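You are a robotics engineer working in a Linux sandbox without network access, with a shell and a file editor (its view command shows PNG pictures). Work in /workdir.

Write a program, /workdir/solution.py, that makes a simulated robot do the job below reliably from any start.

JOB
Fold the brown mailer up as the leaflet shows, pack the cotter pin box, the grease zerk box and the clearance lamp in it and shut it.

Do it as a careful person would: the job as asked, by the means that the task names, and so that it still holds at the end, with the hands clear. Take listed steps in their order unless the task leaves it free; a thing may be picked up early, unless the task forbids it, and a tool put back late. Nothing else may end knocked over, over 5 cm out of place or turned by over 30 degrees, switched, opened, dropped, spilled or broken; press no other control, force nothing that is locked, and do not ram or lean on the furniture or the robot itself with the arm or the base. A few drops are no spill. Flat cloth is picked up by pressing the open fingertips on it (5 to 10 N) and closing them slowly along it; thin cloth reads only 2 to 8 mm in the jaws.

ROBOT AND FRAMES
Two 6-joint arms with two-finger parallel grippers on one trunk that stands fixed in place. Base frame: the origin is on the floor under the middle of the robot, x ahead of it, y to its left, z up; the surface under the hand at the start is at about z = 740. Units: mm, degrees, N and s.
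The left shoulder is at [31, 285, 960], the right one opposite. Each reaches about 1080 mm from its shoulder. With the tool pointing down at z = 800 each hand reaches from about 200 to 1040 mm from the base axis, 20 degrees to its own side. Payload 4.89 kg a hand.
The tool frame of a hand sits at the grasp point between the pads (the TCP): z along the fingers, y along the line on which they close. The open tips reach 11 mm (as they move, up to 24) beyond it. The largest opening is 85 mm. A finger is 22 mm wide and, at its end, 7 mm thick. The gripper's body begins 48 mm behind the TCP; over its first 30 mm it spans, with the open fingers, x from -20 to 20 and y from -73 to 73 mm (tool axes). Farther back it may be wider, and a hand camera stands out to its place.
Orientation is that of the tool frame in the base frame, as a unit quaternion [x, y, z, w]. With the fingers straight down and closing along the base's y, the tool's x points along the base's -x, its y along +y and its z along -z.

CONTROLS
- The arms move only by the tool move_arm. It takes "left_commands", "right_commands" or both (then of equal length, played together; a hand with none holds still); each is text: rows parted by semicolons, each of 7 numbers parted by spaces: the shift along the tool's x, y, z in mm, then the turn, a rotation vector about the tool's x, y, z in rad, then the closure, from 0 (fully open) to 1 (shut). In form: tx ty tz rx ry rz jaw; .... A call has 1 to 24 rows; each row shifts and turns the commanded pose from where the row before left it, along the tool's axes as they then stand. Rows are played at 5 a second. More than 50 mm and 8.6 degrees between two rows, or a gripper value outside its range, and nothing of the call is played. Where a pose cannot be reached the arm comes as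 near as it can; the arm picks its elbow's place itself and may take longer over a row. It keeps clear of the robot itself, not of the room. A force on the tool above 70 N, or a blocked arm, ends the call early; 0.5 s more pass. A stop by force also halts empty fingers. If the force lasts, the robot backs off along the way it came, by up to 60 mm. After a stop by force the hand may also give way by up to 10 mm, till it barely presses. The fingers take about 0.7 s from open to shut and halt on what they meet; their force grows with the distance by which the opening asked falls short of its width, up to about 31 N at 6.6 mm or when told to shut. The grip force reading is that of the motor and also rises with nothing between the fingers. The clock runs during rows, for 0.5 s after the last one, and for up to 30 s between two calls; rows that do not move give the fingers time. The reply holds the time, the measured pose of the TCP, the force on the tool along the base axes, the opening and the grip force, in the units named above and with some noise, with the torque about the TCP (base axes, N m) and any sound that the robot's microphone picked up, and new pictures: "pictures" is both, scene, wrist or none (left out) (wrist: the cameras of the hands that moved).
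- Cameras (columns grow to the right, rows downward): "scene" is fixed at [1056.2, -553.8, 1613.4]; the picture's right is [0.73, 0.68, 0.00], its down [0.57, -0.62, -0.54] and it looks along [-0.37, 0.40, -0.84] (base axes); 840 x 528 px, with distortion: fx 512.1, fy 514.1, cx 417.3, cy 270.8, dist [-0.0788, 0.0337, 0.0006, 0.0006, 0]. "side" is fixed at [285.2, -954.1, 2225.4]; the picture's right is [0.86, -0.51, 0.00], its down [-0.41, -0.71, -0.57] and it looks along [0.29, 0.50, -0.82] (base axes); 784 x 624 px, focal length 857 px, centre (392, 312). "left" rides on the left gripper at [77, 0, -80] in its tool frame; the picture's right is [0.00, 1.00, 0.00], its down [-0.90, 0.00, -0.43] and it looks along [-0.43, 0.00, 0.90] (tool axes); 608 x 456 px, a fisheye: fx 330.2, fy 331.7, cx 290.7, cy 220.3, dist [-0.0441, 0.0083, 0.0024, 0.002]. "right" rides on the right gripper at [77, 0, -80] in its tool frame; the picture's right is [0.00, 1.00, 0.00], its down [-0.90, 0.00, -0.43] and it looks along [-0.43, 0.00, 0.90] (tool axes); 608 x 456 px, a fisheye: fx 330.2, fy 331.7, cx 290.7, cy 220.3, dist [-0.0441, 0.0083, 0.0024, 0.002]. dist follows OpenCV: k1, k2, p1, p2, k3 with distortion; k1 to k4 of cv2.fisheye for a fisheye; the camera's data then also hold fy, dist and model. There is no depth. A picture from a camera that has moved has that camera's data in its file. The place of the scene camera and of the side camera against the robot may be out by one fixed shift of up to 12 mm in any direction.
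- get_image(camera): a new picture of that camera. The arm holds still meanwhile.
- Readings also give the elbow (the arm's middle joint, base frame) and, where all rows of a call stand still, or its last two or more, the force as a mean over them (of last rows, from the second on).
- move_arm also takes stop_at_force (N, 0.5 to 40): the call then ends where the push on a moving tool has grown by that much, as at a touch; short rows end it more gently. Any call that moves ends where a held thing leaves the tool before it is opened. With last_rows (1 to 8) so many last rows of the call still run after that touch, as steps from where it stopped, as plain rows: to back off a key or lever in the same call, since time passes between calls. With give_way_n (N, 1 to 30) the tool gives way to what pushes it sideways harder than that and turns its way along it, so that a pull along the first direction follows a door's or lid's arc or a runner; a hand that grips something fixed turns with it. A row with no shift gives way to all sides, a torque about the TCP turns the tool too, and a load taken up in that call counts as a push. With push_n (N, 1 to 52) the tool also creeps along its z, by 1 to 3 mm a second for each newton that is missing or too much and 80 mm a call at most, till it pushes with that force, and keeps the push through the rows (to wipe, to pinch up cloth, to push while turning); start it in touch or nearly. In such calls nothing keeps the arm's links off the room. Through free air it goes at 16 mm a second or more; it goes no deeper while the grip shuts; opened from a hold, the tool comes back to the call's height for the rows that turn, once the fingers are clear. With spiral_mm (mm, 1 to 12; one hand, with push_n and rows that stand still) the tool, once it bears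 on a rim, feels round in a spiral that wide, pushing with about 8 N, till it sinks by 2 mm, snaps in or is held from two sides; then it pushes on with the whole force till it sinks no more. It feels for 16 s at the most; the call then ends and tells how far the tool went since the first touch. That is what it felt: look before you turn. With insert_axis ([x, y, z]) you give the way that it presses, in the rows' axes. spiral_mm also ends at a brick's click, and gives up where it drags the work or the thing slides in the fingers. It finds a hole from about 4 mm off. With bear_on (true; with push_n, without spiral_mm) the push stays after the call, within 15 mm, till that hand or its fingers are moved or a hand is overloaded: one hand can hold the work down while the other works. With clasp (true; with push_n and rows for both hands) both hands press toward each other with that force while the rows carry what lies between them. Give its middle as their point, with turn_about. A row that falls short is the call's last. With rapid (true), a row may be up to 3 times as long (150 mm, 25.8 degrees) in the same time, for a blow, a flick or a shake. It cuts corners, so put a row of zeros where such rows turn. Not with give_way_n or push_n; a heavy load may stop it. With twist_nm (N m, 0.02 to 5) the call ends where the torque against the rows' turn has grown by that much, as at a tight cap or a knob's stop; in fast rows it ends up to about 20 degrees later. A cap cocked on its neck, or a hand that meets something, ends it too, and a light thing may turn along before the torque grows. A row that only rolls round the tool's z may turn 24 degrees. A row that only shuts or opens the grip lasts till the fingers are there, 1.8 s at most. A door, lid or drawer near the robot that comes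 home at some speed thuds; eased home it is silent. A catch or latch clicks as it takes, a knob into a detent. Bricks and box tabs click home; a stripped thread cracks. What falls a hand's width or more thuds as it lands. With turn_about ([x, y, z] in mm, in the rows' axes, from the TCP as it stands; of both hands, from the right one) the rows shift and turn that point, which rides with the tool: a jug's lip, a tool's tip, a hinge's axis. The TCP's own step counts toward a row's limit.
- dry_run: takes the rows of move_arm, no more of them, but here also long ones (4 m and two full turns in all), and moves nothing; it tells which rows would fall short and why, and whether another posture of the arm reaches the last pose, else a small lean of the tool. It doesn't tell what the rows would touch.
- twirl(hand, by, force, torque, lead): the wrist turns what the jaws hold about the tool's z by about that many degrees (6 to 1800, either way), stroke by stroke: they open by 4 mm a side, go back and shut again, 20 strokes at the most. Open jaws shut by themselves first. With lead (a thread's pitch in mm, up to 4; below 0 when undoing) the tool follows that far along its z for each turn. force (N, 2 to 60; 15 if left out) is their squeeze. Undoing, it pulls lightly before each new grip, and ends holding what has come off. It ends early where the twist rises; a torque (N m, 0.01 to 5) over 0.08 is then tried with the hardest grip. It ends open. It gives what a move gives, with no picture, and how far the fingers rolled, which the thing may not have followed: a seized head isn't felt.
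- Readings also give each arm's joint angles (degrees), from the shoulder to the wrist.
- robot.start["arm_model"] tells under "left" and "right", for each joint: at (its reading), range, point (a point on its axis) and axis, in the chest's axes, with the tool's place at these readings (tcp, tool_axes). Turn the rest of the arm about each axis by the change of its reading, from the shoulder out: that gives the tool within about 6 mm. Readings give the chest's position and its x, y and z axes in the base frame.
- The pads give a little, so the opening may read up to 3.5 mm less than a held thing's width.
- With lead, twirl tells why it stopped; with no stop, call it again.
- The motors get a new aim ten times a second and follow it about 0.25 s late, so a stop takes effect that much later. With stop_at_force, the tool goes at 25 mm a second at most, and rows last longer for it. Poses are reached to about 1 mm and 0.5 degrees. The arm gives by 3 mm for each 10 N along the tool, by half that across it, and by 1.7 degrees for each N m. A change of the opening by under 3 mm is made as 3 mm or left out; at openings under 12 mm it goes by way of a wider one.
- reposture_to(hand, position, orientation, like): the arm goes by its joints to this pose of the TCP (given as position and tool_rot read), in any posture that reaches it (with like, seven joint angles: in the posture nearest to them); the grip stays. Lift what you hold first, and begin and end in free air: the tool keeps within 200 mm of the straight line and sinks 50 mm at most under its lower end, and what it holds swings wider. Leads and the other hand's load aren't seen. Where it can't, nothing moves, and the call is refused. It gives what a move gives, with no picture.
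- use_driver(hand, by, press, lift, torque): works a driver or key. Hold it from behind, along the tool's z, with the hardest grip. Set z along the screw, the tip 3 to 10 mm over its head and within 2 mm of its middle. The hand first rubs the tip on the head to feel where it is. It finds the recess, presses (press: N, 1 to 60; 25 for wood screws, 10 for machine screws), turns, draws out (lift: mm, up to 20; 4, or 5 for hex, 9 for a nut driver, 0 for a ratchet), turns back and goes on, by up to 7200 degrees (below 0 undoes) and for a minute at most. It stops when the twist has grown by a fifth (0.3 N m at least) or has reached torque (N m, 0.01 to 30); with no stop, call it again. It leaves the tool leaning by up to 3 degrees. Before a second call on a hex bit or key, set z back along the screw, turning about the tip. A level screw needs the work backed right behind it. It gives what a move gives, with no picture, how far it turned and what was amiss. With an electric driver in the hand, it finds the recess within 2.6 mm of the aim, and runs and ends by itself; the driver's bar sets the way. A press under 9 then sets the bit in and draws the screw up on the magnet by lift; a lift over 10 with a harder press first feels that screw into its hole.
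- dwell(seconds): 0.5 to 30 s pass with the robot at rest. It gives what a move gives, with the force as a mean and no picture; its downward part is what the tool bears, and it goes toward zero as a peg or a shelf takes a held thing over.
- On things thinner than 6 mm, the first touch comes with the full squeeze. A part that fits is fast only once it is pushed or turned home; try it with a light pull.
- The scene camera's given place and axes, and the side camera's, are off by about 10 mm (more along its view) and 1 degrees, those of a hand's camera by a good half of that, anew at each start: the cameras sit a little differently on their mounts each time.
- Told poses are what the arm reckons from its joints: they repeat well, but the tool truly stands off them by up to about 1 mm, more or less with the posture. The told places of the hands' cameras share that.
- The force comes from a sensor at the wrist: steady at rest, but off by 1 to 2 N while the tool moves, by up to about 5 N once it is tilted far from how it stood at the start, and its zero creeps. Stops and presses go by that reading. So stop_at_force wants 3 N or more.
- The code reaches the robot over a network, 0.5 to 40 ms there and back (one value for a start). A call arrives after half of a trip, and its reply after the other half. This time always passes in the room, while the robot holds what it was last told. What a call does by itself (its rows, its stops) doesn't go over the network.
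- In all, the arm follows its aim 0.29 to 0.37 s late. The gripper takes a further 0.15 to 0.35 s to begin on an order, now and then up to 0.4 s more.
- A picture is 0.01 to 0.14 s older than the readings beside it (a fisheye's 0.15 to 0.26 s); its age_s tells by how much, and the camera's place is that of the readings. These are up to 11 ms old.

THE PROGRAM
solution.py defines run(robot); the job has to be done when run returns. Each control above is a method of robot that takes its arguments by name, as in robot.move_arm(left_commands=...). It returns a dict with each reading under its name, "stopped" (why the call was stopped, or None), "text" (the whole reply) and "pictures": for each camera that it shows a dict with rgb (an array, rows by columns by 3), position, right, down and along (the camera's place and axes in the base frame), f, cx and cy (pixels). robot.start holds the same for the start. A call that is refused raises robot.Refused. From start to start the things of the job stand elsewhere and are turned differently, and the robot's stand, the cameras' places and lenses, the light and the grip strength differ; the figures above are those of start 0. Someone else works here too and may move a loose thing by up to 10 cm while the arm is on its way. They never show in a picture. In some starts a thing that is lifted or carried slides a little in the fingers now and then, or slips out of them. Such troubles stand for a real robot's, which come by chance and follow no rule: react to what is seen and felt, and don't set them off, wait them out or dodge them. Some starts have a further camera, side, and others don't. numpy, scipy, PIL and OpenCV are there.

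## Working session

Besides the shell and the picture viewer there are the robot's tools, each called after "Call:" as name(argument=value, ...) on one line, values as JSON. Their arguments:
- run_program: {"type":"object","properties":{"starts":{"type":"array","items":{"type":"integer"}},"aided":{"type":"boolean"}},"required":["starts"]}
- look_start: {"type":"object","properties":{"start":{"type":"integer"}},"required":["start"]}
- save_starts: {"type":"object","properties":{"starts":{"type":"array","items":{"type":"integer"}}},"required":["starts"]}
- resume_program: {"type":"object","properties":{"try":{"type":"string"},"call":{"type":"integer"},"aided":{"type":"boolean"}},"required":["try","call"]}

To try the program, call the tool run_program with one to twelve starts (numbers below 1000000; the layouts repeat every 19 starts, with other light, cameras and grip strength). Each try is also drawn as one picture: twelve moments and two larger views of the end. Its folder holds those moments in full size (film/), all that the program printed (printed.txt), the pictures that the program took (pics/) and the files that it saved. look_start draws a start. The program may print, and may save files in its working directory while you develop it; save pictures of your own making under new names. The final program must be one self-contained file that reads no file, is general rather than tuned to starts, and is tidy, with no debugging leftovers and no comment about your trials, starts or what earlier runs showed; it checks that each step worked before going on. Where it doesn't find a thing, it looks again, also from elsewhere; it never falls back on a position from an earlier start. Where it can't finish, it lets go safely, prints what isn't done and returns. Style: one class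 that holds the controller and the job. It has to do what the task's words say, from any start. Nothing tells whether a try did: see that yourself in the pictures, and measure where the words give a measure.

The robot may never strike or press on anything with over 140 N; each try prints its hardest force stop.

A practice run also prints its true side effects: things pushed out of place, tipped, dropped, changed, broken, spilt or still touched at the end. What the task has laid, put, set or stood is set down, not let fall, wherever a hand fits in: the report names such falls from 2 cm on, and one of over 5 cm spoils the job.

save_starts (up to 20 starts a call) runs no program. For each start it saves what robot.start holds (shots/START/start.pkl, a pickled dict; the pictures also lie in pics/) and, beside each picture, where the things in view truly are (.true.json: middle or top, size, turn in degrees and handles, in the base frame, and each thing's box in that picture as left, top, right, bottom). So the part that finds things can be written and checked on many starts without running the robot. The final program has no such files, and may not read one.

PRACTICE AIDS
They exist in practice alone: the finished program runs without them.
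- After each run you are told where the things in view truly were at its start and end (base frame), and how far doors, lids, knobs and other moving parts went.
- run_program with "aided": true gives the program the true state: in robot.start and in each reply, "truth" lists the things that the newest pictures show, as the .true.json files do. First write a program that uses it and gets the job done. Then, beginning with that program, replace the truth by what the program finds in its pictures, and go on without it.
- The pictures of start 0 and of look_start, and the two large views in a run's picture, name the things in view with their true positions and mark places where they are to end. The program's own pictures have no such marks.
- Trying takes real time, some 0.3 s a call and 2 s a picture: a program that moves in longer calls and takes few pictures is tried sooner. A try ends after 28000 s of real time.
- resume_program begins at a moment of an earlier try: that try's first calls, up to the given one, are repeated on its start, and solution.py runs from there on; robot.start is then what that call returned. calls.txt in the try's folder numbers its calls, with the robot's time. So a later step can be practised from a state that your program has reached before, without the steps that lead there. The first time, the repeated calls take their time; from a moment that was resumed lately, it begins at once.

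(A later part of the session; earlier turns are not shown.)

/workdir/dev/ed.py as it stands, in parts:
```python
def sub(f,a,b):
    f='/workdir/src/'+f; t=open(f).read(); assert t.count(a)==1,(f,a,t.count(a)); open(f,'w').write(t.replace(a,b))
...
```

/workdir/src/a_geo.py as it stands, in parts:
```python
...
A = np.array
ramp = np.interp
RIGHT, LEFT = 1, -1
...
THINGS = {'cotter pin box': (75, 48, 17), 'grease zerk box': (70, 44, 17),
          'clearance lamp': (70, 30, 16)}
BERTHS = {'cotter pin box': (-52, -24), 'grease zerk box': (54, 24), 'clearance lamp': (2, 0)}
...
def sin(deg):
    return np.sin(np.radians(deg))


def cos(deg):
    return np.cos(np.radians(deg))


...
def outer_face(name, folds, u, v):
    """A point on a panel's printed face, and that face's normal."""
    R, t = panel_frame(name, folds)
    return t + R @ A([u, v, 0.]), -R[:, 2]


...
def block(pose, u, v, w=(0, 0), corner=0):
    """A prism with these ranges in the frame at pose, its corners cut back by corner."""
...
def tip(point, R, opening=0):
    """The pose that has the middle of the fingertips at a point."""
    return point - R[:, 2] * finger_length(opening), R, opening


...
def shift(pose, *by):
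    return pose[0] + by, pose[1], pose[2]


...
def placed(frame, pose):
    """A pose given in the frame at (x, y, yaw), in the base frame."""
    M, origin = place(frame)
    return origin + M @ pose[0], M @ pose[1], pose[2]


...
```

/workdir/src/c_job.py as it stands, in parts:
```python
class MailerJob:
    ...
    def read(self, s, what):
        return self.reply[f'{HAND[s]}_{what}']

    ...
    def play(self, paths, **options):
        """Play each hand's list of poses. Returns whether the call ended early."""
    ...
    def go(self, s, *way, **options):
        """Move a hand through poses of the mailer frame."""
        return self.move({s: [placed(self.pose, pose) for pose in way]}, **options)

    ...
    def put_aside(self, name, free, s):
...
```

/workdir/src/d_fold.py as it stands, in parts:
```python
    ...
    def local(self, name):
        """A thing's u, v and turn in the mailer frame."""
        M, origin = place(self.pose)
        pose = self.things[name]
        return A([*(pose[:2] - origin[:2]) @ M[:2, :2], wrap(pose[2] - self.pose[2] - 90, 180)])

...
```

```bash
cd /workdir; cat src/d_fold.py
```

```text
    # Front and back wall

    @staticmethod
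    def behind_back(angle, low=0):
        """The right finger behind the back wall: far up on the lid, or (low = 1) on the wall."""
        high_body = A([0.85, *(ramp(angle, (15, 90, 140), k) for k in ((.1, .3, .1), (.45, .4, .6)))])
        low_body = A([ramp(angle, (80, 140), k) for k in ((.62, .55), (.58, .3), (.53, .78))])
        body = unit((1 - low) * high_body + low * low_body)
        point, normal = outer_face('back', {'back': angle}, 58 - 8 * low, 252.5 - 136 * low)
        return touch(point, normal, pointing(body), 28 * max(0, -body @ normal))

    @staticmethod
    def behind_front(angle):
        """The right finger under the front wall, or against it once it stands."""
        R = leaning(15, ramp(angle, (90, 150), (-28, -5)))
        point, _ = outer_face('front', {'front': angle}, 35, -ramp(angle, (70, 100), (128.5, 118.5)))
        return tip(point + R @ (11, 0, ramp(angle, (0, 40, 70, 100), (18, 13, 10, 0))), R)

    def raise_back(self):
        """Tip the blank over the table's edge, get a finger under its lid and lift that."""
        self.slide_to(self.goal)
        R = self.behind_back(10)[1]
        self.move({s: [placed(self.pose, pose) for pose in way] for s, way in (
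            (LEFT, [tip((-40, -120, 60), leaning()), tip((-40, -120, 10), leaning())]),
            (RIGHT, [tip((130, 262, 110), R), tip((120, 262, 24), R)]))})
        self.go(LEFT, tip((-40, -120, -5), leaning()), step=3)
        self.go(RIGHT, tip((58, 254, 18), R), step=15)
        self.go(LEFT, tip((-40, -120, 50), leaning()), step=8)
        self.hold_down(LEFT, -65, -10, leaning(-50, -10), 35)
        self.sweep(RIGHT, self.behind_back, 12, 100, 5)
        self.sweep(RIGHT, self.behind_back, 100, 36, 8, 0)
        self.go(RIGHT, shift(self.here(RIGHT), 130, 0, 10), tip((215, 100, 200), R))
        self.folds['back'] = 39
        self.inspect(RIGHT, free=('back', 'lid'))
        if self.folds['back'] < 25:
            self.let_up(LEFT)

    def raise_front(self):
        start = self.behind_front(-8)
        self.go(RIGHT, tip((100, -150, 80), start[1]), shift(start, 0, -30, 60),
                shift(start, 0, -30, 0), start)
        self.sweep(RIGHT, self.behind_front, -8, 100)
        self.sweep(RIGHT, self.behind_front, 100, 42, 8, 0)
        self.go(RIGHT, shift(self.here(RIGHT), 0, -15, 80))
        self.folds['front'] = 49
        self.inspect(RIGHT, free=('front',))

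    def overfold_back(self):
        start = self.behind_back(self.folds['back'] - 6)
        self.go(RIGHT, shift(start, 150, -20, 50), shift(start, 130, 0, 10), start)
        self.sweep(RIGHT, self.behind_back, self.folds['back'] - 6, 128, rest=0)
        self.sweep(RIGHT, lambda low: self.behind_back(128, low), 0, 1, 0.12)
        self.sweep(RIGHT, lambda angle: self.behind_back(angle, 1), 128, 157.5)
        self.wait(10)
        self.sweep(RIGHT, lambda angle: self.behind_back(angle, 1), 157.5, 82)
        self.go(RIGHT, shift(self.here(RIGHT), 150, 14, 40), tip((230, 0, 200), leaning(25, 0)))
        self.folds.update({'back': 89, ('back ear', RIGHT): -19, ('back ear', LEFT): -19})

    def overfold_front(self):
        first = self.folds['front'] - 4
        start = self.behind_front(first)
        self.go(RIGHT, shift(start, 30, -20, 70), shift(start, 0, -10, 0), start)
        self.sweep(RIGHT, self.behind_front, first, 150)
        self.wait(10)
        self.sweep(RIGHT, self.behind_front, 150, 65)
        self.go(RIGHT, shift(self.here(RIGHT), 60, -10, 80))
        self.folds.update({'front': 87, ('front ear', RIGHT): -9, ('front ear', LEFT): -9})

    def overfold_walls(self):
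        """Card springs back by almost half, so each wall is bent far past upright."""
        self.hold_down(LEFT, -190, 0, leaning(-30, 0), 40)
        if self.folds['back'] < 83:
            self.overfold_back()
        if self.folds['front'] < 78:
            self.overfold_front()
        self.let_up(LEFT)
        self.inspect(*HAND, free=('front', 'back', 'lid'))

    def stand_walls(self):
        self.persist(self.raise_back, {'back': 25})
        self.persist(self.raise_front, {'front': 25})
        self.let_up(LEFT)
        self.persist(self.overfold_walls, {'back': 83, 'front': 78})

    # Ears and side walls

    def grip_front(self, s, u=38, lean=25):
        """Hold the mailer by its front wall."""
        R = leaning(lean * s, 0, (s, 0, 0))
        seat = tip((u * s, -57, 37), R)
        for _ in range(3):
            self.go(s, *(opened(pose, 38) for pose in (
                tip((200 * s, -80, 170), R), shift(backed(seat, 80), 0, -6, 0), seat)))
            if 1.5 < self.grip(s, 0) < 6:
                self.go(s, shift(seat, 0, 0.5, -1))
                self.folds['front'] = 90
                return
            self.release_front(s)
            self.inspect(*HAND, free=('front',))
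        raise RuntimeError('the front wall is not in the fingers')

    def release_front(self, s):
        self.grip(s, 30)
        out = backed(self.here(s), 80)
        self.go(s, out, opened(tip((215 * s, -80, 170), out[1]), 30))

    def fold_ears(self, s):
        rigid = self.folds.get(('outer', -s), 0) > 45      # else the back wall gives way

        def back(angle):
            body = (s * ramp(angle, (60, 110, 160), (.77, .55, .25)),
                    ramp(angle, (-36, 40, 75, 110, 160), (.4, .12, -.17, -.33, -.38)),
                    ramp(angle, (60, 110, 160), (.58, .78, .9)))
            wall = 89 if rigid else ramp(angle, (0, 60, 100, 160), (88, 90, 87, 75))
            face = outer_face(('back ear', s), {'back': wall, ('back ear', s): angle},
                              s * 135.3, ramp(angle, (75, 130), (73.5, 86.5)))
            return touch(*face, tool(-A(body), (0, -1, ramp(angle, (0, 90), (0.5, 0)))))

        def front(angle):
            face = outer_face(('front ear', s), {'front': 90, ('front ear', s): angle},
                              s * 133.8, -100.5)
            return touch(*face, leaning(s * ramp(angle, (90, 160), (25, 20)),
                                        ramp(angle, (0, 90, 160), (-15, -10, 3))))
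        start = back(-38)
        self.go(s, tip((220 * s, -40, 130), start[1]), shift(start, 60 * s, 10, 45), start)
        peak = 157 if rigid else 160
        self.sweep(s, back, -38, peak, 10)
        self.wait(4)
        self.sweep(s, back, peak, 70, 10)
        start = front(-30)
        self.go(s, shift(self.here(s), 50 * s, 0, 75), shift(start, 20 * s, -5, 60), start)
        self.sweep(s, front, -30, 157, 10)
        self.wait(4)
        self.sweep(s, front, 157, 70, 10)
        self.go(s, shift(self.here(s), 50 * s, 0, 55))
        self.folds.update({('front ear', s): 90, ('back ear', s): 90})
        if not rigid:
            self.right_back(s)
        self.inspect(s, free=('back', 'lid', ('front ear', s), ('back ear', s)), v=55)

    def right_back(self, s):
        """Push the back wall upright again; if it leans, its ear jams the side wall."""
        def behind(angle):
            return touch(*outer_face('back', {'back': angle}, 70 * s, 166.5),
                         pointing((0.8 * s, 0.45, 0.4)))
        self.go(s, shift(behind(55), 130 * s, 0, 40), behind(55))
        self.sweep(s, behind, 55, 100)
        self.sweep(s, behind, 100, 70)
        self.go(s, shift(self.here(s), 140 * s, 0, 30))
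        self.folds['back'] = 88

    def regrip_front(self, s):
        self.release_front(s)
        self.inspect(*HAND, free=('back', 'lid'))
        self.grip_front(s)

    def get_under(self, s, start):
        """The holding hand tilts the mailer, so that a finger gets under the side panel.

        Returns False if the mailer slid in the holding hand meanwhile.
        """
        seat = self.here(-s)

        def tilted(angle):
            Q, pivot = turn((0, -s, 0), angle), A([-99 * s, 0, 0])
            return pivot + Q @ (seat[0] - pivot), Q @ seat[1], 0
        self.go(s, shift(start, 45 * s, 0, 60), shift(start, 45 * s, 0, 0))
        level = self.measured(-s)[0][2]
        self.sweep(-s, tilted, 0, 8, 2)
        self.go(s, start, step=15)
        self.sweep(-s, tilted, 8, 0, 2)
        if self.measured(-s)[0][2] < level + 2.5:
            return True
        self.go(s, shift(start, 45 * s, 0, 0), shift(start, 45 * s, 0, 90))
        return False

    def raise_side(self, s):
        R = leaning(45 * s, 0)

        def under(angle):
            if angle > 45:
                return touch(*outer_face(('outer', s), {('outer', s): angle}, 223.2 * s, -25), R)
            rim, _ = outer_face(('outer', s), {('outer', s): angle}, 248.2 * s, -25)
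            depth = ramp(angle, (14, 45), (18, 25))
            return tip(rim + (s * 0.707 * (12 - depth), 0, -0.707 * (12 + depth) - 1.5), R)
        for _ in range(4):
            if self.get_under(s, under(14)):
                self.sweep(s, under, 14, 97)
                return
            self.regrip_front(-s)
        raise RuntimeError('the front wall keeps sliding in the fingers')

    def roll_side(self, s):
        """Roll the upright side panel over the ears."""
        def over(angle, opening=58):
            R = leaning(s * ramp(angle, (100, 150), (15, 0)), -5)
            rim = min(0.75 * angle, 90)
            normal = A([s * cos(angle), 0, sin(angle)])
            point = (A([s * (98.2 - 6.8 * sin(rim)), -5, 74.6 + 6.8 * cos(rim)]) + 1.5 * normal
                     + ramp(angle, (0, 90, 180), (50, 48, 45)) * A([-s * sin(angle), 0, cos(angle)]))
            outline = A([(x, s * y, z) for x in (-10, 10) for y, z in ((-3.5, 0), (3.5, 0), (8.5, -6))])
            point = point - normal * (outline @ R.T @ normal).min()
            return tip(point - R[:, 1] * s * (opening / 2 + 3.5), R, opening)
        self.go(s, over(15, 0))
        self.play({s: [placed(self.pose, over(35))] * 6})
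        self.sweep(s, over, 35, 125)

    def regain_side(self, s):
        """Straddle a rolled side wall that has sprung back, and push it upright again."""
        def astride(angle, part=0):
            R, opening = leaning(35 * s * (1 - part), -5), 85 - 39 * part
            u = s * (158.7 - 30 * part)
            point, _ = outer_face(('outer', s), {('outer', s): angle}, u, -5)
            return tip(point + R[:, 1] * s * opening / 2, R, opening)
        first = self.folds['outer', s] - 8
        self.go(s, shift(astride(first), 50 * s, 0, 90), shift(astride(first), 35 * s, 0, 0))
        self.go(s, astride(first), step=12)
        self.sweep(s, astride, first, 89, 5)
        self.sweep(s, lambda part: astride(89, part), 0, 1, 0.1)

    def pinch_side(self, s):
        """Pinch the rolled wall and press its tabs home with the palm."""
        R = leaning(0, -5)
        self.clicked = False
        for opening, w in ((46, 32), (37, 24), (29, 17), (20, 14)):
            self.play({s: [placed(self.pose, tip((s * (100 - opening / 2), -5, w), R, opening))] * 4})
        for _ in range(3):
            self.play({s: [placed(self.pose, tip((95 * s, -5, 14), R))] * 6})
            if not 6 < self.read(s, 'grip_width') < 14:
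                break
            self.folds.update({('outer', s): 90, ('rim', s): 92, ('inner', s): 88})
            self.grip(s, 11)
            self.go(s, opened(tip((95 * s, -5, -8), R), 11), step=1.5, stop_at_force=22)
            self.play({s: [self.aim[s]] * 3})
            if self.clicked:
                break
            self.go(s, opened(tip((92 * s, -5, 14), R), 16))
        self.grip(s, 26)
        self.go(s, opened(tip((95 * s, -5, 92), R), 26))
        if self.clicked:
            self.play({s: [placed(self.pose, tip((91 * s, -5, 84), R))] * 5})
            self.go(s, tip((91 * s, -5, 65), R), step=1.5, stop_at_force=20)
        self.go(s, shift(self.here(s), 0, -10, 45), tip((215 * s, -60, 170), R))

    def close_side(self, s):
        if self.folds['back'] < 85:
            self.right_back(s)
        if self.folds.get(('inner', s)):
            self.regain_side(s)
        else:
            self.raise_side(s)
            self.roll_side(s)
        self.pinch_side(s)
        if not self.clicked and self.folds.get(('inner', s)):
            self.folds.update({('outer', s): 50, ('rim', s): 65, ('inner', s): 55})
        self.inspect(s, free=('back', 'lid', ('outer', s)))
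        if self.folds['outer', s] < 80:
            self.regrip_front(-s)
        else:
            self.folds.update({('rim', s): 92, ('inner', s): 88})

    def lock_side(self, s):
        self.grip_front(-s)
        self.inspect(s, free=('back', 'lid'))
        self.persist(lambda: self.fold_ears(s), {('front ear', s): 70, ('back ear', s): 70})
        self.persist(lambda: self.close_side(s), {('outer', s): 80})
        self.release_front(-s)
        self.inspect(*HAND, free=('back', 'lid'))

    # Packing

    def local(self, name):
        """A thing's u, v and turn in the mailer frame."""
        M, origin = place(self.pose)
        pose = self.things[name]
        return A([*(pose[:2] - origin[:2]) @ M[:2, :2], wrap(pose[2] - self.pose[2] - 90, 180)])

    def berth(self, u, v=4):
        return A([*moved(self.pose, (u, v)), self.pose[2] + 90])

    def inside(self, name):
        return (np.abs(self.local(name)[:2]) < (90, 55)).all()

    def bring(self, s, name, u):
        """Carry a thing round the lid and set it down in the mailer, unless it slips.

        Beside a wall there is room for the hand only if it tilts the thing.
        """
        R, tilt = leaning(0, -12), BERTHS[name][1]
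        self.go(-s, tip((-s * 300, -45, 255), leaning(-25 * s, 0)))
        if self.inside(name):
            self.go(s, tip((0, -8, 130), R))
            self.pick(s, name, CARD)
            way = []
        else:
            side, back, _ = self.local(name)
            side = s * max(abs(side), 290)
            self.go(s, tip((s * 300, -30, 150), R), tip((side, min(back, 220), 130), R))
            self.pick(s, name)
            back = min(self.local(name)[1], 220)
            way = [self.grasp_pose(name, self.berth(*at), lift) for at, lift in (
                ((side, back), 19), ((side, -5), 19), ((s * 170, -5), 19), ((s * 165, -5), 86))]
        way += [self.grasp_pose(name, self.berth(0, -5), 86)]
        if not self.carry(name, shift(self.aim[s], 0, 0, 19), *way):
            return
        self.things[name] = self.berth(0, -5)
        self.spot(s, name, 70, 86)
        v = 4 - np.clip(self.local(name)[1] + 5, -12, 12)       # it may be held off its middle
        if not self.carry(name, self.grasp_pose(name, self.berth(u, v), 75, tilt)):
            return
        for end in (self.berth(u + off, v) for off in (0, 3, -3, 6, -6)):
            if not self.carry(name, self.grasp_pose(name, end, 24, tilt)):
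                return
            if self.lower(name, end, CARD, tilt) < 7:
                break
        self.release(name)

    def nudge(self, s, name, u):
        """Slide a thing in the mailer by a finger on its top, the other hand backing the wall."""
        now, v, _ = self.local(name)
        stop = touch(A([-s * 99.7, 0, 25]), A([-s, 0, 0]), leaning(-50 * s, 0), 0.5)
        start, end = (tip((at[0], at[1], CARD + THINGS[name][2]), leaning(-at[0] / 3, -12))
                      for at in ((now, v), (u - 2.5 * s, 4)))
        self.go(-s, shift(stop, -70 * s, 0, 90), shift(stop, -15 * s, 0, 0), stop)
        self.go(s, shift(start, 0, 0, 100), shift(start, 0, 0, 25))
        self.go(s, shift(start, 0, 0, -6), step=2, stop_at_force=5)
        depth = self.here(s)[0][2] - start[0][2] - 3.5
        self.go(s, shift(start, 0, 0, depth), shift(end, 0, 0, depth), shift(end, 0, 0, depth), step=5)
        self.go(s, shift(end, 0, 0, 40))
        self.go(-s, shift(stop, -15 * s, 0, 0), shift(stop, -130 * s, -20, 130))

    def check_on(self, s, name):
        """Find where a thing lies now: in the mailer, or else on the table."""
        u, v, w = self.here(s)[0]
        if abs(u) > 150:
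            self.go(s, shift(self.here(s), 0, 0, max(130 - w, 0)),
                    tip((s * max(abs(u), 300), min(v, 220), 150), leaning(0, -12)),
                    tip((s * 300, -50, 150), leaning(0, -12)))
        else:
            self.go(s, shift(self.here(s), 0, -10, max(140 - w, 0)))
        over = self.local(name)[0] if self.inside(name) else 0
        self.go(s, tip((over - s * 55, -22, 135), leaning(0, -14, (s, 0, 0))))
        expected, self.things[name] = self.things[name], self.berth(0, 0)
        found = self.spot(s, name, 125, CARD) is not None and self.inside(name)
        self.go(s, tip((s * 215, -70, 180), leaning(0, -14, (s, -1, 0))))
        self.inspect(*HAND, free=('lid',))
        if not found:
            self.things[name] = expected
            if self.spot(s, name, 400) is None:
                self.things[name] = find_thing(self.overview(), name, (750, 0), 720)
                self.park(*HAND)
                self.expect(self.things[name] is not None, f'the {name} is not to be found')

    def pack(self, name):
        """The two boxes go to the sides, the lamp between them."""
        place_u, tilt = BERTHS[name]
        if not tilt:
            place_u = np.mean([self.local(other)[0] - np.sign(BERTHS[other][0]) * THINGS[other][1] / 2
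                               for other in THINGS if other != name]).clip(-15, 15)
        for attempt in range(7):
            u, v, angle = self.local(name)
            s = RIGHT if u > 0 else LEFT
            square = abs(angle) < 14 or abs(angle) > 40 or attempt > 4
            if not self.inside(name):
                self.bring(s, name, place_u)
            elif square and abs(u - place_u) < 6 + 2 * attempt and -9 < v < 19:
                return
            elif abs(u) < 22 and abs(angle) < 40:
                self.bring(s, name, place_u)
            else:
                target = place_u if square else 0
                s = RIGHT if u > target else LEFT
                self.nudge(s, name, target)
            self.check_on(s, name)
        self.expect(self.inside(name), f'the {name} does not get into the mailer')

    def clear_wall(self, name):
        """The lid's wings go down along the side walls, so a box has to keep off these."""
        length, width, _ = THINGS[name]
        s = np.sign(BERTHS[name][0])
        limit = 77 - 2 * s          # tucking the lid in jolts the things a little to the right
        for _ in range(4):
            self.check_on(s, name)
            u, _, angle = self.local(name)
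            excess = s * u + (width * cos(angle) + length * abs(sin(angle))) / 2 - limit
            if excess < 0:
                return
            self.nudge(s, name, u - s * (excess + 6))
        raise RuntimeError(f'the {name} lies in the way of the lid')

    def clear_walls(self):
        for name, (_, tilt) in BERTHS.items():
            if tilt:
                self.clear_wall(name)

    # Wings, tuck flap and lid

    def fold_wing(self, s, peak=158):
        def behind(angle):
            folds = {'back': 90, ('wing', s): angle,
                     'lid': ramp(angle, (0, 20, 60, 90, 120, 150, 170), (0, 9, 6, 0, -6, -10, -11))}
            around, up = (ramp(angle, (0, 90, 170), k) for k in ((30, -5, -38), (25, 20, 15)))
            return touch(*outer_face(('wing', s), folds, s * 133.8, 191.5),
                         pointing((s * cos(around) * cos(up), sin(around) * cos(up), sin(up))))
        start = behind(-25)
        self.go(s, tip((260 * s, -60, 170), start[1]), shift(start, 90 * s, 10, 20), start)
        self.sweep(s, behind, -25, peak, 10)
        self.wait(3)
        self.sweep(s, behind, peak, 70, 10)
        self.go(s, shift(self.here(s), 130 * s, 0, 30))
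        self.folds['wing', s] = 95

    def fold_flap(self, peak=105):
        def pinch(angle, opening=0):
            Q, t = panel_frame('flap', {'back': 90, 'lid': ramp(angle, (0, 70), (0, -15)),
                                        'flap': angle})
            R = tool(Q @ (-cos(55), -sin(55), 0), Q[:, 0])
            return opened(tip(t + Q @ (42, 261, 1.5), R), opening)
        start = pinch(0, 38)
        self.go(RIGHT, opened(tip((240, -20, 260), start[1]), 38), backed(start, 90), start)
        if 1.5 < self.grip(RIGHT, 0) < 6:
            self.sweep(RIGHT, pinch, 0, peak, 7)
            self.wait(3)
            self.sweep(RIGHT, pinch, peak, 55, 7)
            self.folds['flap'] = 52
        self.grip(RIGHT, 38)
        self.go(RIGHT, backed(self.here(RIGHT), 100))

    def crease_left(self):
        self.grip_front(RIGHT, 14, 8)
        self.fold_wing(LEFT)
        self.release_front(RIGHT)
        self.inspect(*HAND, free=('lid', ('wing', LEFT)))

    def crease_right(self):
        self.grip_front(LEFT, 14, 8)
        if self.folds.get('flap', 0) < 35:
            self.fold_flap()
        if self.folds.get(('wing', RIGHT), 0) < 84:
            self.fold_wing(RIGHT)
        self.release_front(LEFT)
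        self.inspect(*HAND, free=('lid', 'flap', ('wing', LEFT), ('wing', RIGHT)))

    def crease_lid(self):
        self.persist(self.crease_left, {('wing', LEFT): 84})
        self.persist(self.crease_right, {'flap': 35, ('wing', RIGHT): 84})

    def tuck_lid(self):
        """One open hand spans lid and flap, curls the flap in and steers it behind the wall."""
        span, u = 62, -12

        def fork(on_lid, way):
            R = tool(np.cross((1, 0, 0), way), (1, 0, 0))
            return tip(on_lid + way * span / 2, R, span)

        def curling(step):
            lid, flap, down = (ramp(step, range(len(CURL)), column) for column in CURL.T)
            folds = {'back': 90, 'lid': lid, 'flap': flap}
            back = np.sqrt(span ** 2 - (down * sin(flap)) ** 2) - down * cos(flap)
            on_flap = outer_face('flap', folds, u, 239 + down)[0]
            way = unit(on_flap - outer_face('lid', folds, u, 239 - back)[0])
            steepest = ramp(step, (0, 3), (8, 27))
            if way[2] > sin(steepest):
                way = A([0, -cos(steepest), sin(steepest)])
            return fork(on_flap - way * span, way)

        def pressing(lid):
            slope = ramp(lid, (76, 80), (last_slope, 15))
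            back = ramp(lid, (76, 80, 86), (62, 54, 50))
            return fork(outer_face('lid', {'back': 90, 'lid': lid}, u, 239 - back)[0],
                        A([0, -cos(slope), sin(slope)]))
        R = pointing((-0.68, 0.47, 0.56))
        stop = touch(A([-35, 58.5, 45]), A([0, 1, 0]), R)
        self.go(LEFT, tip((-240, 60, 150), R), tip((-170, 130, 90), R), shift(stop, 0, 25, 0), stop)
        first = min(ramp(self.folds['lid'] - 4, CURL[:, 0], range(len(CURL))), len(CURL) - 2)
        start = curling(first)
        self.go(RIGHT, tip((200, 20, 280), start[1], span), shift(start, 0, 0, 45), start)
        self.sweep(RIGHT, curling, first, len(CURL) - 1, 0.25, 0)
        last_slope = np.degrees(np.arcsin(self.here(RIGHT)[1][2, 1]))
        self.sweep(RIGHT, pressing, 76, 92, 1)
        self.go(RIGHT, shift(self.here(RIGHT), 0, 0, 90), tip((200, -45, 200), leaning(25, 0)))
        self.go(LEFT, shift(stop, 0, 25, 0), tip((-170, 130, 90), R), tip((-240, 60, 150), R))
        self.folds.update({'lid': 90, 'flap': 110})

    def press_lid(self):
        R = leaning(0, -5)
        above = [tip((150, -40, 150), R), tip((0, -40, 140), R)]
        self.go(RIGHT, *above, tip((0, -40, 118), R))
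        self.go(RIGHT, tip((0, -40, 68), R), step=2.5, stop_at_force=10)
        self.go(RIGHT, *reversed(above))

    def shut_lid(self):
        if self.folds['lid'] < 70:
            self.tuck_lid()
            self.inspect(*HAND, free=('lid',), low=True)
        if self.folds['lid'] >= 70:
            self.press_lid()
            self.inspect(*HAND, free=('lid',), low=True)

    # The job

    def steps(self):
        return [('laying the blank out', self.lay_out),
                ('front and back wall', self.stand_walls),
                ('right side wall', lambda: self.lock_side(RIGHT)),
                ('left side wall', lambda: self.lock_side(LEFT)),
                *((f'packing the {name}', lambda name=name: self.pack(name)) for name in THINGS),
                ('making room for the wings', self.clear_walls),
                ('wings and tuck flap', self.crease_lid),
                ('shutting the lid', lambda: self.persist(self.shut_lid, {'lid': 86}))]

    def let_go(self, s):
        """Set down what a hand holds, open it and draw it back."""
        self.wait(0.5)
        self.sync(s)
        if self.carrier == s:
            down = TABLE + 25 - self.aim[s][0][2]
            self.move({s: [shift(self.aim[s], 0, 0, down)]}, step=4, stop_at_force=4)
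            self.carrier = None
        self.grip(s, self.read(s, 'grip_width') + 12)
        away = backed(self.aim[s], 90)
        self.move({s: [away, shift(away, -40, -s * 60, 60)]}, step=20)

    def run(self):
        steps = self.steps()
        try:
            while steps:
                steps[0][1]()
                del steps[0]
            print('The mailer is folded, packed and shut.')
        except (RuntimeError, self.robot.Refused) as trouble:
            print(f'Stopped: {trouble}. Not done: ' + ', '.join(name for name, _ in steps) + '.')
            for s in HAND:
                try:
                    self.let_go(s)
                except (RuntimeError, self.robot.Refused) as trouble:
                    print(f'The {HAND[s]} hand is not clear: {trouble}.')


def run(robot):
    MailerJob(robot).run()
```

```bash
cd /workdir; cat dev/tail.py; cat last.sh; ls runs | tail -20
```

```text
import pickle, base64, traceback, time
np.set_printoptions(precision=1, suppress=True, linewidth=200)
SH = {'front wall':'front','back wall':'back','lid':'lid','tuck flap':'flap'}
for _s,_h in HAND.items():
    SH.update({f'{_h} front ear':('front ear',_s),f'{_h} back ear':('back ear',_s),f'{_h} outer wall':('outer',_s),f'{_h} wall top':('rim',_s),f'{_h} inner wall':('inner',_s),f'{_h} lid wing':('wing',_s)})
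def short(k): return k[0].upper()+k[1] if isinstance(k,str) else 'lr'[k[1]>0]+''.join(w[0] for w in k[0].split())
class Spy:
    def __init__(s, robot): s.r=robot; s.start=robot.start; s.Refused=robot.Refused; s.n=0; s.T={}; s.new={}; s.log=open('log.txt','w'); s.note(robot.start)
    def note(s,r):
        for t in r.get('truth') or []: s.T[t['name']]=s.new[t['name']]=t
    def __getattr__(s,k):
        def f(**kw):
            r=getattr(s.r,k)(**kw); s.n+=1; s.note(r)
            if k!='get_image':
                ex=[l[:200] for l in r['text'].split('chest axes')[-1].split('\n')[1:] if l.strip()]
                fr=[x.name for x in traceback.extract_stack()[:-1] if x.name not in('play','move','go','sweep','<lambda>','run','<module>')][-2:]
                s.log.write('%d t%.0f %s %s\n'%(s.n,r['clock'],'/'.join(fr),' | '.join('%s %s F%s w%s f%s'%(h[0],A(r[h+'_position']),A(r[h+'_ft_force']),r[h+'_grip_width'],r[h+'_finger_force']) for h in ('left','right') if h+'_commands' in kw))+''.join('      >> %s\n'%e for e in ex)); s.log.flush()
            return r
        return f
class Dev(MailerJob):
    def say(s,*a):
        t=' '.join(str(x) for x in a); s.robot.log.write('# '+t+'\n')
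        if VERBOSE: print(t)
    def look(s,*sides):
        s.robot.new={}; shots=super().look(*sides); s.shots=shots
        for i,x in enumerate(shots): x['n']=s.robot.n-len(shots)+1+i
        return shots
    def locate(s,shots,free=(),mounts=()):
        before=(None if s.pose is None else s.pose.copy(),dict(s.folds)); ok=super().locate(shots,free,mounts)
        m=s.robot.new.get('brown mailer'); tf={v:s.robot.new['brown mailer '+k]['now'] for k,v in SH.items() if 'brown mailer '+k in s.robot.new}
        tp=A([*m['centre'][:2],m['yaw']]) if m else None
        with open('fits.pkl','ab') as f: pickle.dump(dict(pics=[(x['n'],x['side']) for x in shots],before=before,free=free,true=(tp,tf),mount=s.mount,colour=s.colour,step=s.step),f)
        share=fit_outline(shots,lambda x:mailer_solids(x,s.folds),s.pose,[1,1,1],reaches=(2,))[2] if s.pose is not None else 0
        s.say('%d loc'%s.robot.n,'ok' if ok else 'FAIL',s.pose,'%.2f'%share,'' if m is None or s.pose is None else 'err %s'%A([*(s.pose-tp)[:2],wrap(s.pose[2]-tp[2])]),' '.join('%s%.0f/%s'%(short(k),s.folds.get(k,0),'%.0f'%tf[k] if k in tf else '?') for k in PANELS if k in free or k in tf and abs(tf[k]-s.folds.get(k,0))>4))
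        return ok
    def spot(s,h,name,radius,lift=0):
        off=super().spot(h,name,radius,lift); t=s.robot.new.get(name); p=s.things[name]
        s.say('%d spot'%s.robot.n,name[:6],None if off is None else '%.0f'%off,s.local(name),'' if t is None else 'err %s z%.0f'%(A([*(p[:2]-t['centre'][:2]),wrap(p[2]-t['yaw'],180)]),t['centre'][2]-748))
        return off
    def expect(s,ok,msg):
        if not ok: s.say('EXPECT',msg); super().expect(ok,msg)
    def lower(s,*a):
        h=super().lower(*a); s.say('%d lowered %.1f'%(s.robot.n,h)); return h
    def make_room(s):
        g=super().make_room(); s.say('goal',g,'edge',s.edge,'leaflet',s.leaflet); return g
KEEP=('goal','mount','colour','edge','leaflet','pose','folds','things','carrier','aim')
def run(robot):
    job=Dev(Spy(robot)); first=0
    if STATE:
        st=pickle.loads(base64.b64decode(STATE)); first=st.pop('i'); job.robot.n=st.pop('n'); job.__dict__.update(st)
    steps=job.steps()
    try:
        for i,(name,step) in list(enumerate(steps))[first:LAST]:
            job.step=name; pickle.dump(dict({k:getattr(job,k) for k in KEEP},i=i,n=job.robot.n),open('state%d.pkl'%i,'wb'))
            job.say('==',i,name,'call',job.robot.n); step()
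        if i+1<len(steps): pickle.dump(dict({k:getattr(job,k) for k in KEEP},i=i+1,n=job.robot.n),open('state%d.pkl'%(i+1),'wb'))
        print('DONE',job.robot.n)
    except RuntimeError as e:
        print('FAILED',name,job.robot.n,e,[x.name for x in traceback.extract_tb(e.__traceback__)][1:])
        robot.get_image(camera='scene')
def tr(job,label='',cam='scene'):
    job.robot.new={}; job.robot.get_image(camera=cam); n=job.robot.new
    print(label,' '.join('%s%.0f'%(short(v),n['brown mailer '+k]['now']) for k,v in SH.items() if 'brown mailer '+k in n and abs(n['brown mailer '+k]['now'])>0.5),'|',*(['%s %.1f t%s'%(A(n['brown mailer']['centre']),n['brown mailer']['yaw'],n['brown mailer'].get('tilt'))] if 'brown mailer' in n else []),job.robot.n)
def restore(robot,n,**kw):
    job=Dev(Spy(robot)); st=pickle.loads(base64.b64decode(STATE)); st.pop('i'); st.pop('n'); st.pop('aim'); job.__dict__.update(st); job.robot.n=n; job.step='exp'
    for s in HAND: job.sync(s,0 if job.read(s,'finger_force')>15 else job.read(s,'grip_width'))
    job.__dict__.update(kw); return job
#!/bin/bash
ls -d /workdir/runs/* | sort | tail -1
043_start5
043_start6
043_start9
044_start2
045_start2
046_start2
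047_start10
047_start11
047_start13
047_start15
047_start16
047_start17
047_start18
047_start6
048_start16
049_start16
050_start16
051_start16
052_start11
053_start16
```

```bash
cd /workdir; awk 'length>100{print FILENAME":"FNR": "length": "$0}' src/*.py; cat src/*.py > /tmp/s.py; python3 -m pyflakes /tmp/s.py 2>&1 | head; python3 - <<'P'
import re
t=open('/tmp/s.py').read()
for n in re.findall(r'def (\w+)',t)+re.findall(r'^([A-Z_]+) =',t,re.M):
    if len(re.findall(r'\b'+n+r'\b',t))<2: print('unused',n)
P
cat dev/ed.py
```

```text
src/a_geo.py:135: 101:         return block(pose, (-length / 2, length / 2), (-width / 2, width / 2), (lift, lift + height))
src/c_job.py:366: 101:                 self.put_aside(name, free & ~room, RIGHT if self.things[name][1] < goal[1] else LEFT)
src/d_fold.py:7: 102:         high_body = A([0.85, *(ramp(angle, (15, 90, 140), k) for k in ((.1, .3, .1), (.45, .4, .6)))])
src/d_fold.py:17: 101:         point, _ = outer_face('front', {'front': angle}, 35, -ramp(angle, (70, 100), (128.5, 118.5)))
src/d_fold.py:201: 101:                      + ramp(angle, (0, 90, 180), (50, 48, 45)) * A([-s * sin(angle), 0, cos(angle)]))
src/d_fold.py:202: 104:             outline = A([(x, s * y, z) for x in (-10, 10) for y, z in ((-3.5, 0), (3.5, 0), (8.5, -6))])
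src/d_fold.py:227: 102:             self.play({s: [placed(self.pose, tip((s * (100 - opening / 2), -5, w), R, opening))] * 4})
src/d_fold.py:329: 103:         self.go(s, shift(start, 0, 0, depth), shift(end, 0, 0, depth), shift(end, 0, 0, depth), step=5)
src/d_fold.py:359: 102:             place_u = np.mean([self.local(other)[0] - np.sign(BERTHS[other][0]) * THINGS[other][1] / 2
python3.13: No module named pyflakes
unused __init__
def sub(f,a,b):
    f='/workdir/src/'+f; t=open(f).read(); assert t.count(a)==1,(f,a,t.count(a)); open(f,'w').write(t.replace(a,b))
def between(f,a,b,new):
    f='/workdir/src/'+f; t=open(f).read(); assert t.count(a)==1,(f,a,t.count(a)); i=t.index(a); j=t.index(b,i) if b else len(t); open(f,'w').write(t[:i]+new+t[j:])
```

```bash
cd /workdir/dev; cat > /tmp/e.py <<'P'
from ed import *
sub('a_geo.py',"""        return block(pose, (-length / 2, length / 2), (-width / 2, width / 2), (lift, lift + height))
""","""        return block(pose, (-length / 2, length / 2), (-width / 2, width / 2),
                     (lift, lift + height))
""")
sub('c_job.py',"""                self.put_aside(name, free & ~room, RIGHT if self.things[name][1] < goal[1] else LEFT)
""","""                s = RIGHT if self.things[name][1] < goal[1] else LEFT
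                self.put_aside(name, free & ~room, s)
""")
sub('d_fold.py',"""        high_body = A([0.85, *(ramp(angle, (15, 90, 140), k) for k in ((.1, .3, .1), (.45, .4, .6)))])
""","""        high_body = A([0.85, ramp(angle, (15, 90, 140), (.1, .3, .1)),
                       ramp(angle, (15, 90, 140), (.45, .4, .6))])
""")
sub('d_fold.py',"""        point, _ = outer_face('front', {'front': angle}, 35, -ramp(angle, (70, 100), (128.5, 118.5)))
""","""        v = -ramp(angle, (70, 100), (128.5, 118.5))
        point, _ = outer_face('front', {'front': angle}, 35, v)
""")
sub('d_fold.py',"""            point = (A([s * (98.2 - 6.8 * sin(rim)), -5, 74.6 + 6.8 * cos(rim)]) + 1.5 * normal
                     + ramp(angle, (0, 90, 180), (50, 48, 45)) * A([-s * sin(angle), 0, cos(angle)]))
            outline = A([(x, s * y, z) for x in (-10, 10) for y, z in ((-3.5, 0), (3.5, 0), (8.5, -6))])
""","""            crease = A([s * (98.2 - 6.8 * sin(rim)), -5, 74.6 + 6.8 * cos(rim)])
            along = ramp(angle, (0, 90, 180), (50, 48, 45)) * A([-s * sin(angle), 0, cos(angle)])
            point = crease + along + 1.5 * normal
            outline = A([(x, s * y, z) for x in (-10, 10)
                         for y, z in ((-3.5, 0), (3.5, 0), (8.5, -6))])
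""")
sub('d_fold.py',"""            self.play({s: [placed(self.pose, tip((s * (100 - opening / 2), -5, w), R, opening))] * 4})
""","""            narrower = tip((s * (100 - opening / 2), -5, w), R, opening)
            self.play({s: [placed(self.pose, narrower)] * 4})
""")
sub('d_fold.py',"""        self.go(s, shift(start, 0, 0, depth), shift(end, 0, 0, depth), shift(end, 0, 0, depth), step=5)
""","""        self.go(s, *(shift(pose, 0, 0, depth) for pose in (start, end, end)), step=5)
""")
sub('d_fold.py',"""            place_u = np.mean([self.local(other)[0] - np.sign(BERTHS[other][0]) * THINGS[other][1] / 2
                               for other in THINGS if other != name]).clip(-15, 15)
""","""            gap = [self.local(box)[0] - np.sign(BERTHS[box][0]) * THINGS[box][1] / 2
                   for box in THINGS if box != name]
            place_u = np.clip(np.mean(gap), -15, 15)
""")
P
PYTHONPATH=. python3 /tmp/e.py; cd ..; awk 'length>100{print FILENAME":"FNR": "length}' src/*.py; cat src/*.py > solution.py; python3 -m py_compile solution.py; cp solution.py /workdir/dev/sol_v1.py
```

```text
(no output)
```

Call:
run_program(starts=[19,20,21,22,23,26,27,28,31,33])

```text
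start 19: the program ran to its end; ended at 750 s after 414 calls; force stops 0; side effects: none; picture: runs/054_start19/film.png
truly, at the start (base frame, mm): brown mailer middle [724.0, -106.0, 741.0], turned -109.0 degrees; cotter pin box middle [826.0, 193.0, 748.0], turned 156.0 degrees; brown mailer inside top [728.0, -107.0, 743.0], turned -109.0 degrees; grease zerk box middle [671.0, 125.0, 748.0], turned -108.0 degrees; clearance lamp middle [847.0, -507.0, 748.0], turned 140.0 degrees; brown mailer right inner wall middle [653.0, -308.0, 741.0], turned to 0.0 degrees (shut 90.0, open 0.0); brown mailer right wall top middle [666.0, -271.0, 741.0], turned to 0.0 degrees (shut 90.0, open 0.0); brown mailer right front ear middle [598.0, -189.0, 741.0], turned to -0.0 degrees (shut 90.0, open 0.0); brown mailer right outer wall middle [679.0, -233.0, 741.0], turned to -0.0 degrees (shut 90.0, open 0.0); brown mailer right back ear middle [770.0, -250.0, 741.0], turned to 0.0 degrees (shut 90.0, open 0.0); brown mailer front wall middle [637.0, -75.0, 741.0], turned to 0.0 degrees (shut 90.0, open 0.0); brown mailer left front ear middle [678.0, 38.0, 741.0], turned to -0.0 degrees (shut 90.0, open 0.0); brown mailer back wall middle [812.0, -137.0, 741.0], turned to -0.0 degrees (shut 90.0, open 0.0); brown mailer right lid wing middle [860.0, -275.0, 741.0], turned to 0.0 degrees (shut 90.0, open 0.0); brown mailer left inner wall middle [795.0, 96.0, 741.0], turned to 0.0 degrees (shut 90.0, open 0.0); brown mailer left wall top middle [782.0, 59.0, 741.0], turned to 0.0 degrees (shut 90.0, open 0.0)
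truly, at the end (base frame, mm): brown mailer middle [621.0, -70.0, 741.0], turned -88.0 degrees; cotter pin box middle [624.0, -27.0, 751.0], turned 179.0 degrees; brown mailer inside top [625.0, -70.0, 743.0], turned -88.0 degrees; grease zerk box middle [627.0, -126.0, 751.0], turned -178.0 degrees; clearance lamp middle [622.0, -73.0, 751.0], turned -177.0 degrees; brown mailer left wall top middle [617.0, 25.0, 814.0], turned to 93.4 degrees (shut 90.0, open 0.0); brown mailer right wall top middle [625.0, -165.0, 814.0], turned to 93.5 degrees (shut 90.0, open 0.0); brown mailer left front ear middle [586.0, 24.0, 777.0], turned to 89.5 degrees (shut 90.0, open 0.0); brown mailer right front ear middle [594.0, -166.0, 777.0], turned to 89.5 degrees (shut 90.0, open 0.0); brown mailer left outer wall middle [617.0, 29.0, 778.0], turned to 89.6 degrees (shut 90.0, open 0.0); brown mailer right outer wall middle [625.0, -168.0, 778.0], turned to 89.6 degrees (shut 90.0, open 0.0); brown mailer left inner wall middle [618.0, 22.0, 778.0], turned to 86.1 degrees (shut 90.0, open 0.0); brown mailer left lid wing middle [620.0, 17.0, 785.0], turned to 90.2 degrees (shut 90.0, open 0.0); brown mailer right inner wall middle [625.0, -161.0, 778.0], turned to 86.0 degrees (shut 90.0, open 0.0); brown mailer right lid wing middle [627.0, -155.0, 785.0], turned to 93.4 degrees (shut 90.0, open 0.0); brown mailer left back ear middle [648.0, 27.0, 776.0], turned to 89.5 degrees (shut 90.0, open 0.0)
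truly, parts that move: brown mailer right inner wall turns from 90 (shut) to 0 (open) degrees: 0 at the start, 0 to 108.4 on the way, 86 at the end; brown mailer right wall top turns from 90 (shut) to 0 (open) degrees: 0 at the start, -0.1 to 98 on the way, 93.5 at the end; brown mailer right front ear turns from 90 (shut) to 0 (open) degrees: -0 at the start, -15 to 157.5 on the way, 89.5 at the end; brown mailer right outer wall turns from 90 (shut) to 0 (open) degrees: -0 at the start, -0.1 to 90.4 on the way, 89.6 at the end; brown mailer right back ear turns from 90 (shut) to 0 (open) degrees: 0 at the start, -38.8 to 154.6 on the way, 89.5 at the end; brown mailer front wall turns from 90 (shut) to 0 (open) degrees: 0 at the start, -5.2 to 143.6 on the way, 89.3 at the end; brown mailer left front ear turns from 90 (shut) to 0 (open) degrees: -0 at the start, -15 to 153.1 on the way, 89.5 at the end; brown mailer back wall turns from 90 (shut) to 0 (open) degrees: -0 at the start, -1.9 to 150.9 on the way, 91 at the end
The mailer is folded, packed and shut.

start 20: the program ran to its end; ended at 720 s after 383 calls; force stops 0; side effects: none; picture: runs/054_start20/film.png
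truly, at the start (base frame, mm): brown mailer middle [714.0, -47.0, 741.0], turned -32.0 degrees; cotter pin box middle [735.0, 398.0, 748.0], turned -164.0 degrees; brown mailer inside top [716.0, -44.0, 743.0], turned -32.0 degrees; grease zerk box middle [878.0, 323.0, 748.0], turned 158.0 degrees; clearance lamp middle [712.0, -295.0, 748.0], turned 44.0 degrees; brown mailer front wall middle [665.0, -126.0, 741.0], turned to 0.0 degrees (shut 90.0, open 0.0); brown mailer left front ear middle [564.0, -62.0, 741.0], turned to -0.0 degrees (shut 90.0, open 0.0); brown mailer left lid wing middle [713.0, 169.0, 741.0], turned to 0.0 degrees (shut 90.0, open 0.0); brown mailer right front ear middle [768.0, -188.0, 741.0], turned to -0.0 degrees (shut 90.0, open 0.0); brown mailer left outer wall middle [599.0, 24.0, 741.0], turned to -0.0 degrees (shut 90.0, open 0.0); brown mailer left wall top middle [565.0, 44.0, 741.0], turned to 0.0 degrees (shut 90.0, open 0.0); brown mailer tuck flap middle [857.0, 184.0, 741.0], turned to -0.0 degrees (shut 90.0, open 0.0); brown mailer right outer wall middle [829.0, -118.0, 741.0], turned to -0.0 degrees (shut 90.0, open 0.0); brown mailer left inner wall middle [532.0, 65.0, 741.0], turned to 0.0 degrees (shut 90.0, open 0.0); brown mailer back wall middle [763.0, 32.0, 741.0], turned to -0.0 degrees (shut 90.0, open 0.0); brown mailer left back ear middle [660.0, 94.0, 741.0], turned to 0.0 degrees (shut 90.0, open 0.0)
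truly, at the end (base frame, mm): brown mailer middle [623.0, 33.0, 741.0], turned -86.0 degrees; cotter pin box middle [624.0, 87.0, 751.0], turned -175.0 degrees; brown mailer inside top [627.0, 33.0, 743.0], turned -86.0 degrees; grease zerk box middle [633.0, -19.0, 751.0], turned -174.0 degrees; clearance lamp middle [626.0, 30.0, 751.0], turned 4.0 degrees; brown mailer right wall top middle [630.0, -62.0, 814.0], turned to 93.0 degrees (shut 90.0, open 0.0); brown mailer left wall top middle [616.0, 128.0, 814.0], turned to 91.5 degrees (shut 90.0, open 0.0); brown mailer right front ear middle [598.0, -64.0, 777.0], turned to 89.5 degrees (shut 90.0, open 0.0); brown mailer right outer wall middle [630.0, -66.0, 778.0], turned to 89.6 degrees (shut 90.0, open 0.0); brown mailer left front ear middle [584.0, 125.0, 777.0], turned to 89.5 degrees (shut 90.0, open 0.0); brown mailer left outer wall middle [615.0, 131.0, 778.0], turned to 89.6 degrees (shut 90.0, open 0.0); brown mailer right inner wall middle [629.0, -58.0, 778.0], turned to 86.4 degrees (shut 90.0, open 0.0); brown mailer right lid wing middle [631.0, -53.0, 785.0], turned to 91.4 degrees (shut 90.0, open 0.0); brown mailer left inner wall middle [616.0, 124.0, 778.0], turned to 87.9 degrees (shut 90.0, open 0.0); brown mailer left lid wing middle [618.0, 120.0, 785.0], turned to 89.5 degrees (shut 90.0, open 0.0); brown mailer right back ear middle [660.0, -60.0, 776.0], turned to 89.5 degrees (shut 90.0, open 0.0)
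truly, parts that move: brown mailer front wall turns from 90 (shut) to 0 (open) degrees: 0 at the start, -4.8 to 145.4 on the way, 89.3 at the end; brown mailer left front ear turns from 90 (shut) to 0 (open) degrees: -0 at the start, -20.5 to 153.7 on the way, 89.5 at the end; brown mailer left lid wing turns from 90 (shut) to 0 (open) degrees: 0 at the start, 0 to 156.3 on the way, 89.5 at the end; brown mailer right front ear turns from 90 (shut) to 0 (open) degrees: -0 at the start, -20.5 to 155 on the way, 89.5 at the end; brown mailer left outer wall turns from 90 (shut) to 0 (open) degrees: -0 at the start, -0.1 to 90.3 on the way, 89.6 at the end; brown mailer left wall top turns from 90 (shut) to 0 (open) degrees: 0 at the start, -0.5 to 98.2 on the way, 91.5 at the end; brown mailer tuck flap turns from 90 (shut) to 0 (open) degrees: -0 at the start, -0.1 to 118.5 on the way, 88.2 at the end; brown mailer right outer wall turns from 90 (shut) to 0 (open) degrees: -0 at the start, -0 to 90.4 on the way, 89.6 at the end
The mailer is folded, packed and shut.

start 21: the program ran to its end; ended at 741 s after 402 calls; force stops 0; side effects: none; picture: runs/054_start21/film.png
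truly, at the start (base frame, mm): brown mailer middle [676.0, 27.0, 741.0], turned -56.0 degrees; cotter pin box middle [853.0, 310.0, 748.0], turned -54.0 degrees; brown mailer inside top [679.0, 29.0, 743.0], turned -56.0 degrees; grease zerk box middle [792.0, 478.0, 748.0], turned -173.0 degrees; clearance lamp middle [677.0, -259.0, 748.0], turned -44.0 degrees; brown mailer right front ear middle [667.0, -124.0, 741.0], turned to -0.0 degrees (shut 90.0, open 0.0); brown mailer front wall middle [599.0, -25.0, 741.0], turned to -0.0 degrees (shut 90.0, open 0.0); brown mailer left inner wall middle [556.0, 205.0, 741.0], turned to 0.0 degrees (shut 90.0, open 0.0); brown mailer right outer wall middle [751.0, -85.0, 741.0], turned to -0.0 degrees (shut 90.0, open 0.0); brown mailer right wall top middle [773.0, -118.0, 741.0], turned to 0.0 degrees (shut 90.0, open 0.0); brown mailer left front ear middle [533.0, 76.0, 741.0], turned to -0.0 degrees (shut 90.0, open 0.0); brown mailer left wall top middle [578.0, 172.0, 741.0], turned to 0.0 degrees (shut 90.0, open 0.0); brown mailer right inner wall middle [795.0, -150.0, 741.0], turned to 0.0 degrees (shut 90.0, open 0.0); brown mailer left lid wing middle [765.0, 225.0, 741.0], turned to 0.0 degrees (shut 90.0, open 0.0); brown mailer left back ear middle [685.0, 178.0, 741.0], turned to 0.0 degrees (shut 90.0, open 0.0); brown mailer left outer wall middle [600.0, 139.0, 741.0], turned to -0.0 degrees (shut 90.0, open 0.0)
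truly, at the end (base frame, mm): brown mailer middle [624.0, 38.0, 741.0], turned -86.0 degrees; cotter pin box middle [627.0, 84.0, 751.0], turned 1.0 degrees; brown mailer inside top [628.0, 39.0, 743.0], turned -86.0 degrees; grease zerk box middle [634.0, -11.0, 751.0], turned -174.0 degrees; clearance lamp middle [628.0, 35.0, 751.0], turned 4.0 degrees; brown mailer left wall top middle [617.0, 133.0, 814.0], turned to 93.1 degrees (shut 90.0, open 0.0); brown mailer right wall top middle [632.0, -57.0, 814.0], turned to 93.1 degrees (shut 90.0, open 0.0); brown mailer left front ear middle [586.0, 131.0, 777.0], turned to 89.5 degrees (shut 90.0, open 0.0); brown mailer left outer wall middle [617.0, 136.0, 778.0], turned to 89.6 degrees (shut 90.0, open 0.0); brown mailer right front ear middle [600.0, -59.0, 777.0], turned to 89.5 degrees (shut 90.0, open 0.0); brown mailer right outer wall middle [632.0, -60.0, 778.0], turned to 89.6 degrees (shut 90.0, open 0.0); brown mailer left inner wall middle [617.0, 129.0, 778.0], turned to 86.3 degrees (shut 90.0, open 0.0); brown mailer left lid wing middle [620.0, 125.0, 785.0], turned to 89.3 degrees (shut 90.0, open 0.0); brown mailer right inner wall middle [631.0, -53.0, 778.0], turned to 86.4 degrees (shut 90.0, open 0.0); brown mailer right lid wing middle [633.0, -47.0, 785.0], turned to 92.5 degrees (shut 90.0, open 0.0); brown mailer left back ear middle [648.0, 135.0, 776.0], turned to 89.5 degrees (shut 90.0, open 0.0)
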